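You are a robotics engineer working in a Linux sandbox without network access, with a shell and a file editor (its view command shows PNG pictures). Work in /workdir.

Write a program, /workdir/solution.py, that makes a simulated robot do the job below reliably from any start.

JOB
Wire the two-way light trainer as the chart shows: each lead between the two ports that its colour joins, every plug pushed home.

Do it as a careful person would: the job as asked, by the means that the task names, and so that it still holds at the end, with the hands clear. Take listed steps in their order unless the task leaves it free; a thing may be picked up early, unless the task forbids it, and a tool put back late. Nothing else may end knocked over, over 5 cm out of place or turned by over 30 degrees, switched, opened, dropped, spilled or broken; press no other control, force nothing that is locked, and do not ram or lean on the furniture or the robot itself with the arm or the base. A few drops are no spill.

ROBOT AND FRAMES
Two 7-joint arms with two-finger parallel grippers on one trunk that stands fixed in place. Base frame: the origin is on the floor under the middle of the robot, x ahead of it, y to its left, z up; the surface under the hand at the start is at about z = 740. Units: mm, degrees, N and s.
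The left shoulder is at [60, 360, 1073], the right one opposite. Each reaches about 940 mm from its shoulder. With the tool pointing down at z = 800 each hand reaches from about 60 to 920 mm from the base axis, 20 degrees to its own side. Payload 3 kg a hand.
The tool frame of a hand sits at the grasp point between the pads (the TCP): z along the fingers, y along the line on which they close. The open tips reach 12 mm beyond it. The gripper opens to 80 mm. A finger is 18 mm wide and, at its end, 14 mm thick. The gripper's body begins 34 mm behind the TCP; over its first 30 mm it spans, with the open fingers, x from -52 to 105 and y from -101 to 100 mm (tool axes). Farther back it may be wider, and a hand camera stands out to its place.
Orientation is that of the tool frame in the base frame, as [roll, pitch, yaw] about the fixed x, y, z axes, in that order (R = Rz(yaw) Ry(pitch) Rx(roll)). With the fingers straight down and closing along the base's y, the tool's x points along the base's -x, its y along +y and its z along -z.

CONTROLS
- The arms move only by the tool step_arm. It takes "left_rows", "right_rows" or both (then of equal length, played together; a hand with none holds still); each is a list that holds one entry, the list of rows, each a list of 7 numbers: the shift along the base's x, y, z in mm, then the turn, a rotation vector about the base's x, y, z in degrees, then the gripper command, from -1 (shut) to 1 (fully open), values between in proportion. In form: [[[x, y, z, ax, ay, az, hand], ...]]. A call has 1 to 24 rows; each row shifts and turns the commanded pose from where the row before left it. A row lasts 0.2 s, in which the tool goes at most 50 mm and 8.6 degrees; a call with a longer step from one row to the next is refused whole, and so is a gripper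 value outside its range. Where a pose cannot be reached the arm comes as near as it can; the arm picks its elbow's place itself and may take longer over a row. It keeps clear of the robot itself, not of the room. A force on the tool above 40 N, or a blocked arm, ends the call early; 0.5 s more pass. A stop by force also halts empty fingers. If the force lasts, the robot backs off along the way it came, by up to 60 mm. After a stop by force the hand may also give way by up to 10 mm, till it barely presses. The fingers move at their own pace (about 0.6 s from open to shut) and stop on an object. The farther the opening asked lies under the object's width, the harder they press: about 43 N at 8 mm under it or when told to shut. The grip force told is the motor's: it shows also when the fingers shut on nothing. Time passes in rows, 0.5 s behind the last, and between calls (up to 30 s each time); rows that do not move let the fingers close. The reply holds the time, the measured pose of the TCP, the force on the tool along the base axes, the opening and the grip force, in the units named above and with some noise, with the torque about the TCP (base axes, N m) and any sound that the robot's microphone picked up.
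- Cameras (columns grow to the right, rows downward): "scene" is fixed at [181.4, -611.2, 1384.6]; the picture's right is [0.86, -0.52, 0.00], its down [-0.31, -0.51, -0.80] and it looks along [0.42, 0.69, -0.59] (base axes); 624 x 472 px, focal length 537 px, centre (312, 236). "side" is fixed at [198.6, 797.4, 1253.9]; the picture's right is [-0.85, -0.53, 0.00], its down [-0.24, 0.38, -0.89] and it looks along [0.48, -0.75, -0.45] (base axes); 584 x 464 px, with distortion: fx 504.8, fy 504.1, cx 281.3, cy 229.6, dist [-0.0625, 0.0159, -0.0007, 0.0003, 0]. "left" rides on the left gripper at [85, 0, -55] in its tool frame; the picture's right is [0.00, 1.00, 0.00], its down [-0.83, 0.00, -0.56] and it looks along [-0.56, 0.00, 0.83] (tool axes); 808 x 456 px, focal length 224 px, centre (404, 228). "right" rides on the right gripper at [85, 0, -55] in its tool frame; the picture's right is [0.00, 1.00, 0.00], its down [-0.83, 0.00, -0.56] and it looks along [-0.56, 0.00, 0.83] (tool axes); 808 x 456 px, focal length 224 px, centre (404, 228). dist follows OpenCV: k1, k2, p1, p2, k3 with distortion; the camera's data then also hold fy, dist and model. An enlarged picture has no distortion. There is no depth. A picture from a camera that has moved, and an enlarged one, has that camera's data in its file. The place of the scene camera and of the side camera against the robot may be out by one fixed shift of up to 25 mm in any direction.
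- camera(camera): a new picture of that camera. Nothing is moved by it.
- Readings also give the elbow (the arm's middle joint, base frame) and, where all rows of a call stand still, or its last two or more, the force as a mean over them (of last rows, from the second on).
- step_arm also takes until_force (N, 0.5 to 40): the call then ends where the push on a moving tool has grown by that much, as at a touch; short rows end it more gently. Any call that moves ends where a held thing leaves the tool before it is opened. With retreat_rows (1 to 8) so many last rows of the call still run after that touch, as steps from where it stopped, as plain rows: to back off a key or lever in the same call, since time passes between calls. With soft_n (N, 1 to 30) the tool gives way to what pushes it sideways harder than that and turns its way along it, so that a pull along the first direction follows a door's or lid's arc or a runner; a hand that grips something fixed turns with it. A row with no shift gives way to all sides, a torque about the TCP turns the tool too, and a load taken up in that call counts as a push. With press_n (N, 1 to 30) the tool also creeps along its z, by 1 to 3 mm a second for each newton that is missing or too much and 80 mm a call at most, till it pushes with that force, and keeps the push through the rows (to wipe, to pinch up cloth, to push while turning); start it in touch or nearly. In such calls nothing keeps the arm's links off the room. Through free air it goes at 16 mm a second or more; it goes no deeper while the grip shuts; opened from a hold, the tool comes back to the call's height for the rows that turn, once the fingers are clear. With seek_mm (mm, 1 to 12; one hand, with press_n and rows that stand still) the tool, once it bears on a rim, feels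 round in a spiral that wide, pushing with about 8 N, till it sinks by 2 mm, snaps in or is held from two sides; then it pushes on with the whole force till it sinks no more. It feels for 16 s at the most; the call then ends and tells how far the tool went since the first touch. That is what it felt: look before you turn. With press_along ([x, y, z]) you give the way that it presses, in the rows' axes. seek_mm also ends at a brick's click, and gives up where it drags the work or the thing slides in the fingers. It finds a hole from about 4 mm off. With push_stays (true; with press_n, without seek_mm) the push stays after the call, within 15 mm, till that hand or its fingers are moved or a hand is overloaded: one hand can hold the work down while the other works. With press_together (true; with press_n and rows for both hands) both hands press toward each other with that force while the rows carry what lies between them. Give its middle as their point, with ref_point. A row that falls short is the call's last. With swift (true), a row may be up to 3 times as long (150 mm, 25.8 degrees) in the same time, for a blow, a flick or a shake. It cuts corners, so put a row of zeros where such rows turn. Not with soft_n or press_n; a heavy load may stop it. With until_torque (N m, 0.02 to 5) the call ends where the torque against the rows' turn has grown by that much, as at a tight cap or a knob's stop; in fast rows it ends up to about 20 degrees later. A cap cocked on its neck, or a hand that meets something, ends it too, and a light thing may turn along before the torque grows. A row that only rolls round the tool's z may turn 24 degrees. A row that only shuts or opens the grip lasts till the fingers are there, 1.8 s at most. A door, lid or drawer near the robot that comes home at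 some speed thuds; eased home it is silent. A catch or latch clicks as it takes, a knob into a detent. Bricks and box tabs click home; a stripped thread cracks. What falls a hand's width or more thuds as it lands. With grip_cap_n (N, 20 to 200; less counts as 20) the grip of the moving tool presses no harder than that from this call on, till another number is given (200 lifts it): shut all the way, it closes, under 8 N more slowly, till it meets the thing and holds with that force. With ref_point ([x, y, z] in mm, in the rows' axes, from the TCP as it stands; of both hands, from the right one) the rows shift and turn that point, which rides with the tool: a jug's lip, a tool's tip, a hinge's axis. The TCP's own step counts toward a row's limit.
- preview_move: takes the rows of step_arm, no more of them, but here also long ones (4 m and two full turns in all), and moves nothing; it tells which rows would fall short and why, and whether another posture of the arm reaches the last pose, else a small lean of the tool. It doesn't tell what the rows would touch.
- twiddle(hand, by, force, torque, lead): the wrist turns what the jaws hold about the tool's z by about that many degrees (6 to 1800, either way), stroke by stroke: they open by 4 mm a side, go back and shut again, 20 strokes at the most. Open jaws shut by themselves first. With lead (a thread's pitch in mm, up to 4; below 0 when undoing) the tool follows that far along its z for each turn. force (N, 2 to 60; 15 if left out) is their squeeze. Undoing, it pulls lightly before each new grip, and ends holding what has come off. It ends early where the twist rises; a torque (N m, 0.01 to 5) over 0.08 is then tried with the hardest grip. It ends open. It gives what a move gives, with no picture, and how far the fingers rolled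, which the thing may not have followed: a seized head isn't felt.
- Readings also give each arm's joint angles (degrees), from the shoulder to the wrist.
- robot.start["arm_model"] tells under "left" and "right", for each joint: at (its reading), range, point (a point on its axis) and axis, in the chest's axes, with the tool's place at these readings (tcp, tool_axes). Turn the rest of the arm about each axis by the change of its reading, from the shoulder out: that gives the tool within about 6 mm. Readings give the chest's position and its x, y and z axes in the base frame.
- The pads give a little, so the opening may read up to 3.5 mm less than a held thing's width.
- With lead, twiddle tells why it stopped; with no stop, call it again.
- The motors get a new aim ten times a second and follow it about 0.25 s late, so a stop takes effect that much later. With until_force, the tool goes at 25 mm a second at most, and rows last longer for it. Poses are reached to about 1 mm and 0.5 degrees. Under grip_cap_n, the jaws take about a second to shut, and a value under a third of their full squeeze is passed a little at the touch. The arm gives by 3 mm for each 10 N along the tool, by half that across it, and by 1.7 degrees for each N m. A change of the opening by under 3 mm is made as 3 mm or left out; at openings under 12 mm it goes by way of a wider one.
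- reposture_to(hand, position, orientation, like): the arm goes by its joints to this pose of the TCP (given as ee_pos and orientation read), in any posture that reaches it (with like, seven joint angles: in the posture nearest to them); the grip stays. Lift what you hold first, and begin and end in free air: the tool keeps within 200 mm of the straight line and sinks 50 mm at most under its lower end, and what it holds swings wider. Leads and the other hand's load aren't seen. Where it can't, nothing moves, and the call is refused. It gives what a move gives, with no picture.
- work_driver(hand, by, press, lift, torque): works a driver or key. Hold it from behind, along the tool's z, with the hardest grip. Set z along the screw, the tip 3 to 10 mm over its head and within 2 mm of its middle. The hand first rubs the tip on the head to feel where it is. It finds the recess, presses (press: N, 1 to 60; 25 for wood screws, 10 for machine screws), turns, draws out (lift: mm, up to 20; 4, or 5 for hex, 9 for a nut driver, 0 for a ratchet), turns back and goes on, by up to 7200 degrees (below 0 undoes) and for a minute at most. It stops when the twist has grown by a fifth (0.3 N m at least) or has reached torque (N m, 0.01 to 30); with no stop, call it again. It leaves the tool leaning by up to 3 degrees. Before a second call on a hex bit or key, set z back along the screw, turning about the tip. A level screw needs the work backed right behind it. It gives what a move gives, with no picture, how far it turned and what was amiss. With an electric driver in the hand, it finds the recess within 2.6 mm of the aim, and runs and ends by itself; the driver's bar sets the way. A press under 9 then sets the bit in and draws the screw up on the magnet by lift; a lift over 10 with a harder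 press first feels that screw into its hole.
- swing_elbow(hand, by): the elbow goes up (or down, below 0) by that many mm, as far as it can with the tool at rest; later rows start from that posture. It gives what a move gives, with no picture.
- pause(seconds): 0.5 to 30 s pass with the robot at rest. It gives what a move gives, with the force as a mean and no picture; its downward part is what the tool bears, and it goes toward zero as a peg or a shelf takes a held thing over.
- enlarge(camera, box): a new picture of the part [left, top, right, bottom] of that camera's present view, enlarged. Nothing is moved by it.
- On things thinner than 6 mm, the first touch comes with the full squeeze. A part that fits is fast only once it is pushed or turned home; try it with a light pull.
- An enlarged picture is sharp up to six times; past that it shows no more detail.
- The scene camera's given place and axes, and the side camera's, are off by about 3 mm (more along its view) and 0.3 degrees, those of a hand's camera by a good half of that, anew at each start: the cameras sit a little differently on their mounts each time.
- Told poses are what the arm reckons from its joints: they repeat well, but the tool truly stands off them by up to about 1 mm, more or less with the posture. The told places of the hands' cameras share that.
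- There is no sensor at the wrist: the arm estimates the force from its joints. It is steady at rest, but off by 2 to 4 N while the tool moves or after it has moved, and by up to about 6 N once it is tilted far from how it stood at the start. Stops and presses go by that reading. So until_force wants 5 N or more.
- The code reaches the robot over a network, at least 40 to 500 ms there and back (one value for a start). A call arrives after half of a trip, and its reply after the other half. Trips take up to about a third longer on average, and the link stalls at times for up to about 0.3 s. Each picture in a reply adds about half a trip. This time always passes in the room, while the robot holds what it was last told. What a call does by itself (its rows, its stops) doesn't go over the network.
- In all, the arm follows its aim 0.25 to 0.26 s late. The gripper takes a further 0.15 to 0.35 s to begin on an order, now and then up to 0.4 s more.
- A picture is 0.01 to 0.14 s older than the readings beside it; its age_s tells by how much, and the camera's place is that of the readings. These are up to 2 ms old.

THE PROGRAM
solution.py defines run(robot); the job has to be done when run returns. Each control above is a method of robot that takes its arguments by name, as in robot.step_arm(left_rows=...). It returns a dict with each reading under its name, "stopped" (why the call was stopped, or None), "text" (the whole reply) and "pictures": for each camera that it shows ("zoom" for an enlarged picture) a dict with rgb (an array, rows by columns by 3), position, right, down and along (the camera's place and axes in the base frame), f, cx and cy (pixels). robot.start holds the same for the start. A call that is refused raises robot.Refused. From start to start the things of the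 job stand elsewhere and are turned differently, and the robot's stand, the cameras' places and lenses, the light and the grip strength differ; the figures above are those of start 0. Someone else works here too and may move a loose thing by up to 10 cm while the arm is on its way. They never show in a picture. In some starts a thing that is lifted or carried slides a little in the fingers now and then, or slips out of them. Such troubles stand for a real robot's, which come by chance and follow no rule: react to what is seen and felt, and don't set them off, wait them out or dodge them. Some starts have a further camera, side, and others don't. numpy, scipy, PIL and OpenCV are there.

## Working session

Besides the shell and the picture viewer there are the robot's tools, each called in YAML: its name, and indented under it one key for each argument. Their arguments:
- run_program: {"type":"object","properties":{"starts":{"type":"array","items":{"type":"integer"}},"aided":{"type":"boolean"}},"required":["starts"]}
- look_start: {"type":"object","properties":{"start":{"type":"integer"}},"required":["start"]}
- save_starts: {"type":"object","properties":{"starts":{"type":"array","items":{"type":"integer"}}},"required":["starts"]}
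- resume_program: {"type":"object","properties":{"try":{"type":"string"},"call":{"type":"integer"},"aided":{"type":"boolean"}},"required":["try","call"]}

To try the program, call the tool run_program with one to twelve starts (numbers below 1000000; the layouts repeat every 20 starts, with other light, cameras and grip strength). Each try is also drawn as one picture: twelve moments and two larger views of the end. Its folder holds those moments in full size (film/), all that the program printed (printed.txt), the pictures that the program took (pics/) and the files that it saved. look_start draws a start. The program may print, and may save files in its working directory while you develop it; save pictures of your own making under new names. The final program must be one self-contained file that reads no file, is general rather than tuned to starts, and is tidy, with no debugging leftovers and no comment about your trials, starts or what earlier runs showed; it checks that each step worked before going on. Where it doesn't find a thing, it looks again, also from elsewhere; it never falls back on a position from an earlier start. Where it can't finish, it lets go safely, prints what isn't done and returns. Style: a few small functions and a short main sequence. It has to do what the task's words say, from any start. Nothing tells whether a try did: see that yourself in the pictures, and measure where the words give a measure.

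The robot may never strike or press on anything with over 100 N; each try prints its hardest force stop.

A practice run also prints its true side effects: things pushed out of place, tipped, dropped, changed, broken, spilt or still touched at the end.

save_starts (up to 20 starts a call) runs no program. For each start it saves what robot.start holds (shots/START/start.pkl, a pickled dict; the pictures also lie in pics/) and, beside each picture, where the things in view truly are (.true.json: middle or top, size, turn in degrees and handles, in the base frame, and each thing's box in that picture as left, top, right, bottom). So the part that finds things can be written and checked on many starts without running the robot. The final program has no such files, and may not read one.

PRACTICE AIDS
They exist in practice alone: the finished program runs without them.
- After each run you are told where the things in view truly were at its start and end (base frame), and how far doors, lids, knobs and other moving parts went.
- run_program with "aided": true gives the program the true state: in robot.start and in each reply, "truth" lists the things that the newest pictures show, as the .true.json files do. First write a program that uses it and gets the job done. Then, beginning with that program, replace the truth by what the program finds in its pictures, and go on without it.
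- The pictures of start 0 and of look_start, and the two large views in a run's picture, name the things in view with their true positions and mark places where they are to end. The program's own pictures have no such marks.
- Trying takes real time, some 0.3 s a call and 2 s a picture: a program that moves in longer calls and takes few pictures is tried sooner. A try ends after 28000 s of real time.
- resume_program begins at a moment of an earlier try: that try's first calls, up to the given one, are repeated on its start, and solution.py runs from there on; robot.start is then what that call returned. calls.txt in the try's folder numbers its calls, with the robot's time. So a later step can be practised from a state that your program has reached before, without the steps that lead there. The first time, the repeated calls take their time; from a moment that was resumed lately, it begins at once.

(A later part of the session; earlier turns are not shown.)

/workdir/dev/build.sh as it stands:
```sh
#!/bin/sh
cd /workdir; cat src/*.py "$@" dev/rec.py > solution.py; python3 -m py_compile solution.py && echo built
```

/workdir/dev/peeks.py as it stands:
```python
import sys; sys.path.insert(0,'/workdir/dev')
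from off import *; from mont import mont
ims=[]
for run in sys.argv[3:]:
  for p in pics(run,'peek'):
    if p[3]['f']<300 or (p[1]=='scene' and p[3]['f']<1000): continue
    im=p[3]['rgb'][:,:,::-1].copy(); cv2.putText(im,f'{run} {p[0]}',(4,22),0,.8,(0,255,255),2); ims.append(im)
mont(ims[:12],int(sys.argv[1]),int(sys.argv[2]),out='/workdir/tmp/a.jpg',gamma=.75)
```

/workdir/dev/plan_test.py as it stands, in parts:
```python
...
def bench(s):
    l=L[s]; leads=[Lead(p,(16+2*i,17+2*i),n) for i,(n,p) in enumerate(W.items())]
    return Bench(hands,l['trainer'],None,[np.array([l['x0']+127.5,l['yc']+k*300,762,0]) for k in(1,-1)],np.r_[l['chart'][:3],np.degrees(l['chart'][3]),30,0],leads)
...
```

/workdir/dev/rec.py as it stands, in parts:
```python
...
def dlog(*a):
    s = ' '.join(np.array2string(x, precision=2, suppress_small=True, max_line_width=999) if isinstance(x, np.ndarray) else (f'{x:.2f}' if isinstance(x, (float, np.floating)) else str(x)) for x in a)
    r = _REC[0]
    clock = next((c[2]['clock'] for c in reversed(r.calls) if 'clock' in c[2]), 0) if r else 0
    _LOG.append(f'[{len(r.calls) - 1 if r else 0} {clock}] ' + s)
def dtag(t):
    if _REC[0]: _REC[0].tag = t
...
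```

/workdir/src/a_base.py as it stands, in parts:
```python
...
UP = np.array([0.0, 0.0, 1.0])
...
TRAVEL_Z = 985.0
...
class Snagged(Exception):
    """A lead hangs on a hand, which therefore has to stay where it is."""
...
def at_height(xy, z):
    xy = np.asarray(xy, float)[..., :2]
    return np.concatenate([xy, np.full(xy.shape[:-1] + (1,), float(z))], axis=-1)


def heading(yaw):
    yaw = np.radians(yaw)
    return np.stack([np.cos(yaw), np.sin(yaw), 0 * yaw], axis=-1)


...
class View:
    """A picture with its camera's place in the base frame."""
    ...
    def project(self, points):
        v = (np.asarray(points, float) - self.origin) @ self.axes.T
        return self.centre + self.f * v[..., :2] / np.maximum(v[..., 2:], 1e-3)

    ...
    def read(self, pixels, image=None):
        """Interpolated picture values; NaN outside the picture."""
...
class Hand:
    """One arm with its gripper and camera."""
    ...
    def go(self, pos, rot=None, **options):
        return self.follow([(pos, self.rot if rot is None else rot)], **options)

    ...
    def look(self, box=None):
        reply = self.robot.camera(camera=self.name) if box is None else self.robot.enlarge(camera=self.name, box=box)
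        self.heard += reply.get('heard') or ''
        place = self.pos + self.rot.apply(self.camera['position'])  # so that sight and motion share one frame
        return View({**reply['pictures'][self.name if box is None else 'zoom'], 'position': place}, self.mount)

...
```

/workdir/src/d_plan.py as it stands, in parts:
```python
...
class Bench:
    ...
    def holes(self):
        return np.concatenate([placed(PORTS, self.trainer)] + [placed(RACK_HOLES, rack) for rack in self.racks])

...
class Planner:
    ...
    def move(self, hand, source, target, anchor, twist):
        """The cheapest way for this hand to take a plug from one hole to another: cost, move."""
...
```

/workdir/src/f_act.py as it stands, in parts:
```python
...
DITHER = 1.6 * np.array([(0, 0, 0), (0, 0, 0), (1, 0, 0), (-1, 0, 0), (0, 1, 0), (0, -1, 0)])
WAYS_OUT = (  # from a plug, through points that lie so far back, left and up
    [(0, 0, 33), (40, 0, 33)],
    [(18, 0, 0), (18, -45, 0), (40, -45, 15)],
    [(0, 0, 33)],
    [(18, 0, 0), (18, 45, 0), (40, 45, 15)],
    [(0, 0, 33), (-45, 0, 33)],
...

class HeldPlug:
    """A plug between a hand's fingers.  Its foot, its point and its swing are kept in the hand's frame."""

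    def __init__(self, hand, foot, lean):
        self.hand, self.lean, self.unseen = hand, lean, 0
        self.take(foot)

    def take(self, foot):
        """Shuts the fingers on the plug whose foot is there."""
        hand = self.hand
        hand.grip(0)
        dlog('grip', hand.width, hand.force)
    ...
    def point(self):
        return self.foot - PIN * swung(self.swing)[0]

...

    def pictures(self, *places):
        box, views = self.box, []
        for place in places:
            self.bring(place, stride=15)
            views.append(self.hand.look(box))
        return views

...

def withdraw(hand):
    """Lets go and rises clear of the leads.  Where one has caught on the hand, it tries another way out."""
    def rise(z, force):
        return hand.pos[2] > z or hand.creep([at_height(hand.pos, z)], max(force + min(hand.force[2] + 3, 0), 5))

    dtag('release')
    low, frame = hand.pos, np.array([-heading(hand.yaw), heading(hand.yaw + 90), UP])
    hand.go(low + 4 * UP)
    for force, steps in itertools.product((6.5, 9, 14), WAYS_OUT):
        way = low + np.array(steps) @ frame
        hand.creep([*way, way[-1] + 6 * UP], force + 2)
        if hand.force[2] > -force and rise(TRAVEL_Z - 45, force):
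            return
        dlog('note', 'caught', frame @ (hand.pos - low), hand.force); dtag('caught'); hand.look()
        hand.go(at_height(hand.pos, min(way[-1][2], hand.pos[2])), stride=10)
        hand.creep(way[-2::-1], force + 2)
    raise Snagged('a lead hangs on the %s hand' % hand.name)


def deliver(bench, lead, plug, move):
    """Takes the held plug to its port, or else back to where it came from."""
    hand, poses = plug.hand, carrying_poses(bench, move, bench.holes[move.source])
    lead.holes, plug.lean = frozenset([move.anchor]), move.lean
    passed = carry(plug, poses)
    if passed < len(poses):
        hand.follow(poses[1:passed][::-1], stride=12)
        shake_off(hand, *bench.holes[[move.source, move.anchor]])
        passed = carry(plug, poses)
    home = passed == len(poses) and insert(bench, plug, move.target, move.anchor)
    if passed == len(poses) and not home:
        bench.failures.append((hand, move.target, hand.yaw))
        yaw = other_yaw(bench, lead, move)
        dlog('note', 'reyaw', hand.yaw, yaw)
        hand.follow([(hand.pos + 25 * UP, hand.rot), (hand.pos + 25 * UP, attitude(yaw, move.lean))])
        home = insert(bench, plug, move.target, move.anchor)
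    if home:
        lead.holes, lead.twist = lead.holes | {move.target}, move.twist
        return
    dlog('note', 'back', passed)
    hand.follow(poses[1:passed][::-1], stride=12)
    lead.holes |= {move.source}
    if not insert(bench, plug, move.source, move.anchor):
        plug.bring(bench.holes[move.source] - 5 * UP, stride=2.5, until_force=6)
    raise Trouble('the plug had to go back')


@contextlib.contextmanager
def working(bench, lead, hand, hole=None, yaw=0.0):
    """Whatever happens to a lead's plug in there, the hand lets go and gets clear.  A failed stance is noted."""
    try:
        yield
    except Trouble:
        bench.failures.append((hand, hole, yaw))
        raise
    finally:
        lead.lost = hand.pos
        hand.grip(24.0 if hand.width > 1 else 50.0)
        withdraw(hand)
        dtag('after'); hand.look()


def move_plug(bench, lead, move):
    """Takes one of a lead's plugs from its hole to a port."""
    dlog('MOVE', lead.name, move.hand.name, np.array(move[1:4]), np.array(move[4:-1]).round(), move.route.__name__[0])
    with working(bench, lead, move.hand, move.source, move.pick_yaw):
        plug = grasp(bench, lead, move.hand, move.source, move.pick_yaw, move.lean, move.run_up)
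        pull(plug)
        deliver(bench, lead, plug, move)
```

resume_program:
  try: "051_start64"
  call: 157

```text
start 64: the program ran to its end; ended at 413 s after 14 calls; force stops 0; side effects: green lead is still touched; picture: runs/052_start64/film.png
truly, at the start (base frame, mm): red lead middle [424.0, 254.0, 850.0]; red plug middle [424.0, 319.0, 773.0], turned -90.0 degrees; red plug middle [424.0, 189.0, 773.0], turned -90.0 degrees; green lead middle [509.0, 254.0, 850.0]; green plug middle [509.0, 319.0, 773.0], turned -90.0 degrees; green plug middle [509.0, 189.0, 773.0], turned -90.0 degrees; black lead middle [594.0, 254.0, 850.0]; black plug middle [594.0, 319.0, 773.0], turned -90.0 degrees; black plug middle [594.0, 189.0, 773.0], turned -90.0 degrees; brown lead middle [679.0, 254.0, 850.0]; brown plug middle [679.0, 319.0, 773.0], turned -90.0 degrees; brown plug middle [679.0, 189.0, 773.0], turned -90.0 degrees; blue lead middle [424.0, -346.0, 850.0]; blue plug middle [424.0, -281.0, 773.0], turned -90.0 degrees; blue plug middle [424.0, -411.0, 773.0], turned -90.0 degrees; orange lead middle [509.0, -346.0, 850.0]
truly, at the end (base frame, mm): red lead middle [437.0, 239.0, 840.0]; red plug middle [424.0, 318.0, 773.0], turned -93.0 degrees; red plug middle [424.0, 190.0, 773.0], turned -83.0 degrees; green lead middle [613.0, 25.0, 869.0]; green plug middle [598.0, 46.0, 791.0], turned 161.0 degrees; green plug middle [603.0, -30.0, 791.0], turned -71.0 degrees; black lead middle [587.0, 231.0, 838.0]; black plug middle [593.0, 318.0, 773.0], turned -86.0 degrees; black plug middle [595.0, 188.0, 773.0], turned -83.0 degrees; brown lead middle [679.0, 254.0, 850.0]; brown plug middle [679.0, 319.0, 773.0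], turned -90.0 degrees; brown plug middle [679.0, 189.0, 773.0], turned -90.0 degrees; blue lead middle [617.0, 37.0, 846.0]; blue plug middle [600.0, 6.0, 791.0], turned -68.0 degrees; blue plug middle [595.0, 82.0, 791.0], turned -5.0 degrees; orange lead middle [507.0, -340.0, 848.0]
['[ 678.3  308.6 1089. ]', '[ 514.9  308.3 1088.4]', '[ 387.2  204.  1089.9]']
```

```bash
cd /workdir && sed -i "s/if p\[3\]\['f'\]<1000: continue/if p[3]['f']<300 or (p[1]=='scene' and p[3]['f']<1000): continue/" dev/peeks.py && python3 dev/peeks.py 3 640 052_start64
```

```text
(no output)
```

View /workdir/tmp/a.jpg

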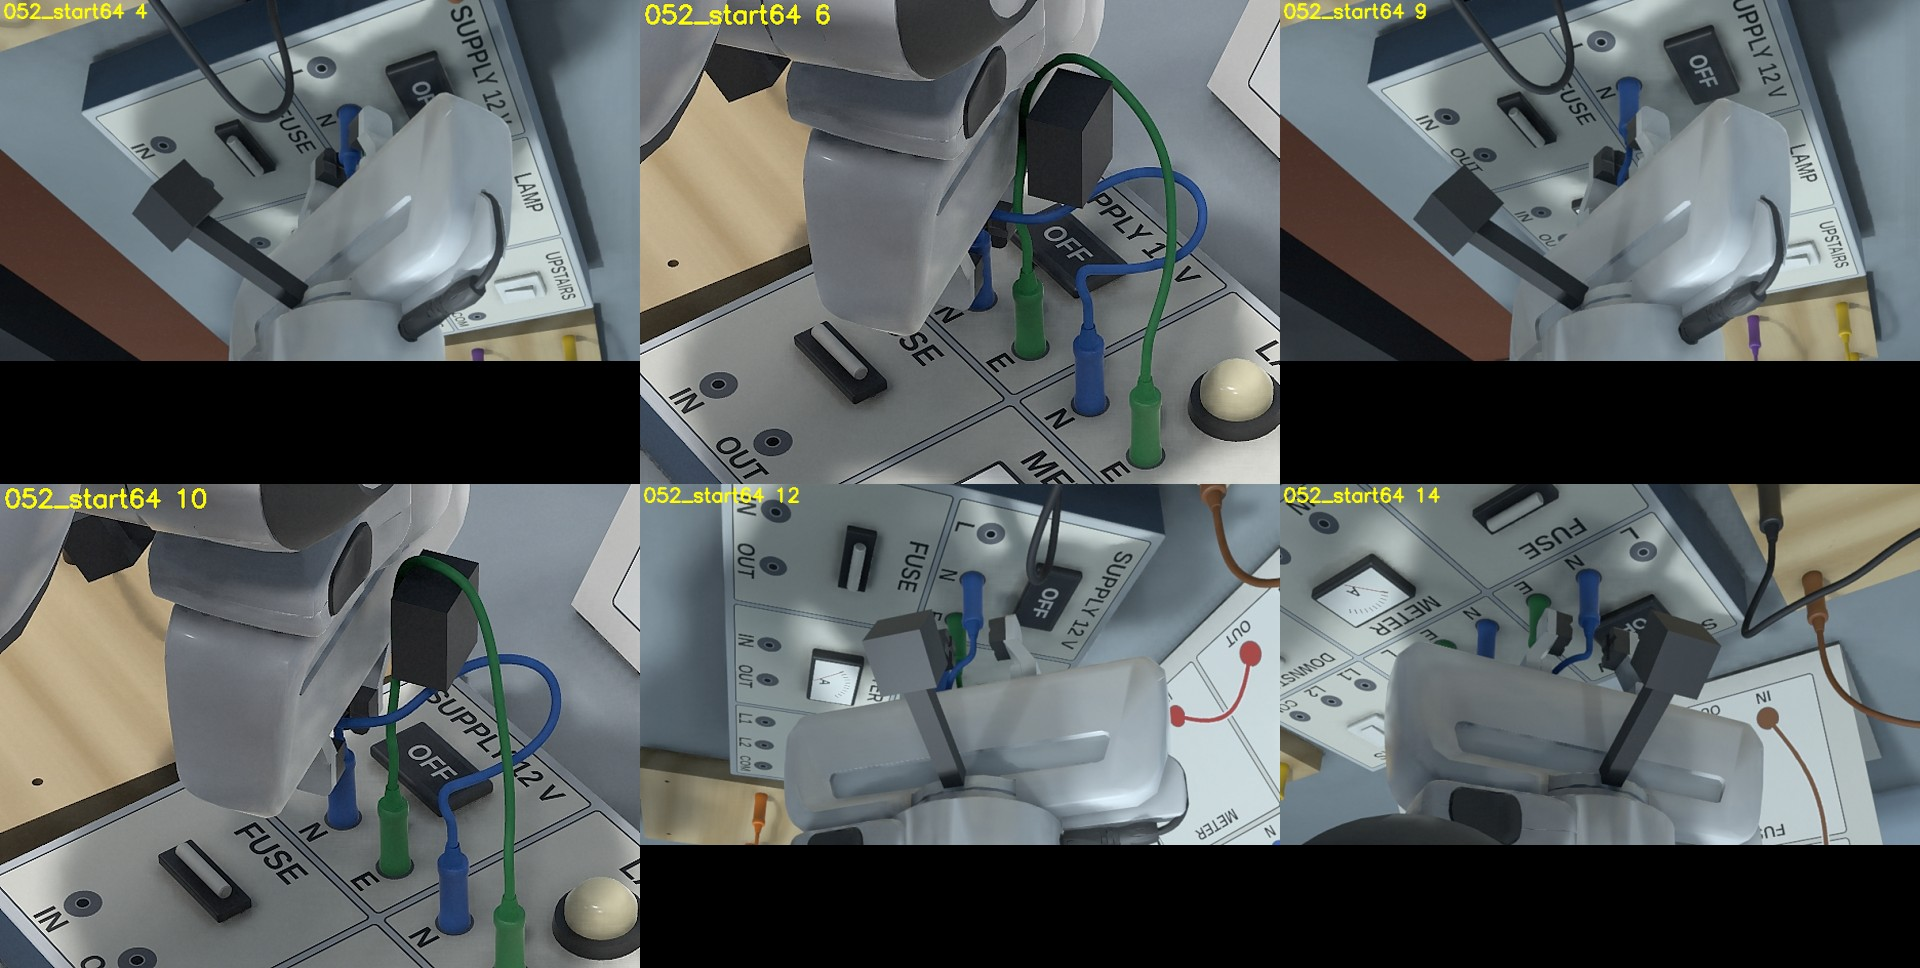

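```bash
cd /workdir && python3 - <<'E'
def sub(p,a,b):
    s=open(p).read(); assert s.count(a)==1,(p,a); open(p,'w').write(s.replace(a,b))
p='src/f_act.py'
s=open(p).read()
a=s.index('WAYS_OUT = ('); b=s.index('\n\n\nclass HeldPlug')
s=s[:a]+'''WAYS_OUT = (  # from a plug, through points that lie so far back, aside (away from its lead) and up
    [(0, 0, 33), (40, 0, 33)],
    [(18, 0, 2), (18, 60, 8), (40, 60, 15)],
    [(0, 0, 33)],
    [(18, 0, 2), (18, -45, 2), (40, -80, 15)],
    [(0, 0, 33), (-45, 0, 33)],
    [(0, 0, 33), (80, 0, 33)],
    [(0, 0, 33), (0, 50, 33)],
    [(0, 0, 33), (0, -50, 33)])'''+s[b:]
a=s.index('def withdraw('); b=s.index('def deliver(')
s=s[:a]+'''def withdraw(bench, lead, hand, ways=WAYS_OUT):
    """Rises clear of the leads.  Where one has caught on the hand, it tries another way out."""
    def rise(z, force):
        return hand.pos[2] > z or hand.creep([at_height(hand.pos, z)], max(force + min(hand.force[2] + 3, 0), 5))

    dtag('release')
    low, left = hand.pos, heading(hand.yaw + 90)
    aside = left * np.copysign(1, sum((low - bench.holes[hole]) @ left for hole in lead.holes))
    frame = np.array([-heading(hand.yaw), aside, UP])
    hand.go(low + 4 * UP)
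    for force, steps in itertools.product((6.5, 9, 14), ways):
        way = low + np.array(steps) @ frame
        free = hand.creep([*way, way[-1] + 6 * UP], force + 2) or hand.force[2] > 4 - force
        if free and rise(TRAVEL_Z - 45, force):
            return
        dlog('note', 'caught', frame @ (hand.pos - low), hand.force); dtag('caught'); hand.look()
        hand.go(at_height(hand.pos, min(way[-1][2], hand.pos[2] - 6)), stride=10)
        hand.creep([at_height(point, min(point[2], hand.pos[2])) for point in way[-2::-1]], force + 2)
    raise Snagged('a lead hangs on the %s hand' % hand.name)


'''+s[b:]
open(p,'w').write(s)
sub(p,"def working(bench, lead, hand, hole=None, yaw=0.0):","def working(bench, lead, hand, hole, yaw, ways_out=WAYS_OUT):")
sub(p,"        withdraw(hand)\n","        withdraw(bench, lead, hand, ways_out)\n")
sub(p,"    with working(bench, lead, move.hand, move.source, move.pick_yaw):\n","""    ways_out = WAYS_OUT[1:] if move.route is sweeping_route else WAYS_OUT  # the crossed arch leans on the hand's front
    with working(bench, lead, move.hand, move.source, move.pick_yaw, ways_out):
""")
sub('src/h_job.py',"withdraw(hand)","withdraw(bench, lead, hand)")
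E
cat > dev/e27.py <<'E'


def peek(hand):
    global SCENE
    SCENE = globals().get('SCENE') or View(hand.robot.camera(camera='scene')['pictures']['scene'])
    u, v = SCENE.project(LOW + 50 * UP)
    dtag('peek'); hand.robot.enlarge(camera='scene', box=[int(u - 70), int(v - 56), int(u + 70), int(v + 56)])

def run(robot):
    global LOW
    name = min(('left', 'right'), key=lambda n: robot.start[n + '_ee_pos'][2])
    hand = Hand.__new__(Hand)
    hand.robot, hand.name, hand.side, hand.opening, hand.heard = robot, name, 1 if name == 'left' else -1, 24.0, ''
    hand.shoulder = np.array([60, 360 * hand.side, 1073.0])
    hand.take(robot.start); LOW = hand.pos
    hand.look = lambda: robot.camera(camera=name)
    creep = hand.creep
    def c(*a):
        r = creep(*a); peek(hand); return r
    hand.creep = c; peek(hand)
    class B: holes = [hand.pos + [0, -76, 0]]
    class L: holes = [0]
    withdraw(B, L, hand, WAYS_OUT[1:])
    print([l[l.index(']') + 7:] for l in _LOG if 'note' in l])
E
dev/build.sh dev/e27.py; for s in 70 61; do grep -n "push 1" runs/051_start$s/log.txt | tail -1; done
```

```text
built
52:[153 401.3] push 17.87 0.20 False [-4.7  2.8 21.4] True
110:[328 726.3] push 18.10 0.40 True [ 0.6 -0.2  2.9] True
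```

resume_program:
  try: "051_start64"
  call: 157

```text
start 64: the program ran to its end; ended at 416 s after 9 calls; force stops 0; side effects: none; picture: runs/053_start64/film.png
truly, at the start (base frame, mm): red lead middle [424.0, 254.0, 850.0]; red plug middle [424.0, 319.0, 773.0], turned -90.0 degrees; red plug middle [424.0, 189.0, 773.0], turned -90.0 degrees; green lead middle [509.0, 254.0, 850.0]; green plug middle [509.0, 319.0, 773.0], turned -90.0 degrees; green plug middle [509.0, 189.0, 773.0], turned -90.0 degrees; black lead middle [594.0, 254.0, 850.0]; black plug middle [594.0, 319.0, 773.0], turned -90.0 degrees; black plug middle [594.0, 189.0, 773.0], turned -90.0 degrees; brown lead middle [679.0, 254.0, 850.0]; brown plug middle [679.0, 319.0, 773.0], turned -90.0 degrees; brown plug middle [679.0, 189.0, 773.0], turned -90.0 degrees; blue lead middle [424.0, -346.0, 850.0]; blue plug middle [424.0, -281.0, 773.0], turned -90.0 degrees; blue plug middle [424.0, -411.0, 773.0], turned -90.0 degrees; orange lead middle [509.0, -346.0, 850.0]
truly, at the end (base frame, mm): red lead middle [437.0, 239.0, 840.0]; red plug middle [424.0, 318.0, 773.0], turned -93.0 degrees; red plug middle [424.0, 190.0, 773.0], turned -83.0 degrees; green lead middle [607.0, 31.0, 865.0]; green plug middle [598.0, 46.0, 791.0], turned 162.0 degrees; green plug middle [603.0, -30.0, 791.0], turned -71.0 degrees; black lead middle [587.0, 231.0, 838.0]; black plug middle [593.0, 318.0, 773.0], turned -86.0 degrees; black plug middle [595.0, 188.0, 773.0], turned -83.0 degrees; brown lead middle [679.0, 254.0, 850.0]; brown plug middle [679.0, 319.0, 773.0], turned -90.0 degrees; brown plug middle [679.0, 189.0, 773.0], turned -90.0 degrees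; blue lead middle [617.0, 37.0, 846.0]; blue plug middle [600.0, 6.0, 791.0], turned -68.0 degrees; blue plug middle [595.0, 82.0, 791.0], turned -6.0 degrees; orange lead middle [507.0, -340.0, 848.0]
[]
```

```bash
cd /workdir && python3 dev/peeks.py 3 560 053_start64
```

```text
(no output)
```

View /workdir/tmp/a.jpg

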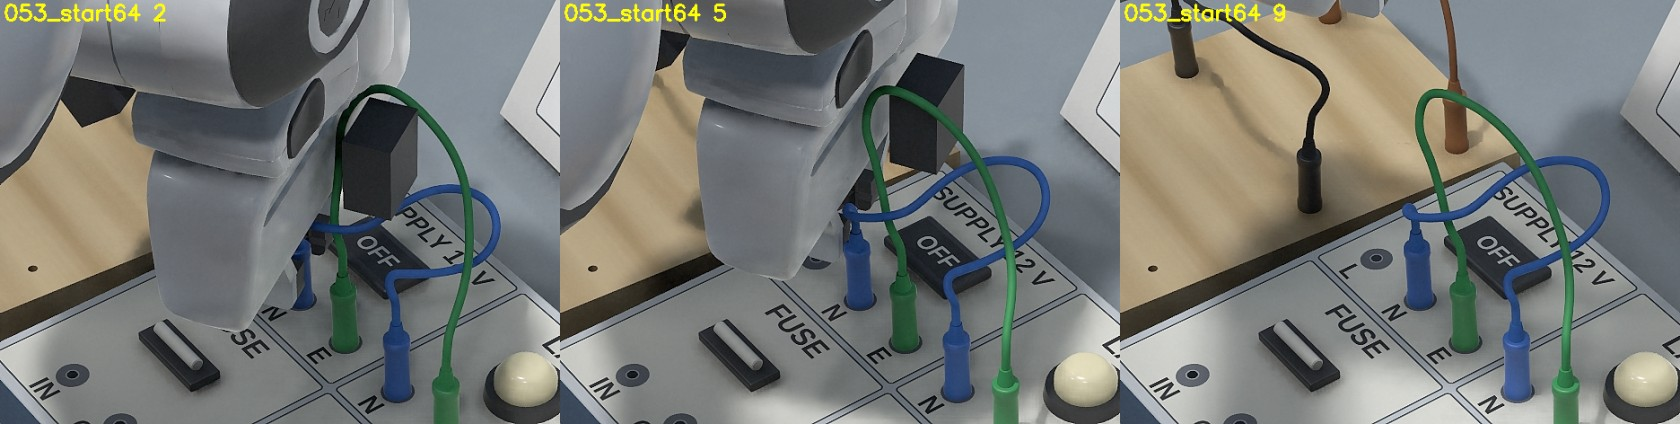

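```bash
cd /workdir && ls && cat dev/build.sh dev/final.sh && wc -l src/*.py
```

```text
__pycache__
dev
old
pics
runs
shots
solution.py
src
start0
tmp
#!/bin/sh
cd /workdir; cat src/*.py "$@" dev/rec.py > solution.py; python3 -m py_compile solution.py && echo built
#!/bin/sh
cd /workdir; cat src/*.py | grep -v '^ *d\(log\|tag\)(' > solution.py; python3 -m py_compile solution.py && echo built; grep -n 'dlog\|dtag' solution.py; python3 dev/fake.py; wc -l solution.py
  291 src/a_base.py
  192 src/b_find.py
  254 src/c_plug.py
  305 src/d_plan.py
  109 src/e_survey.py
  378 src/f_act.py
  153 src/g_fetch.py
   97 src/h_job.py
 1779 total
```

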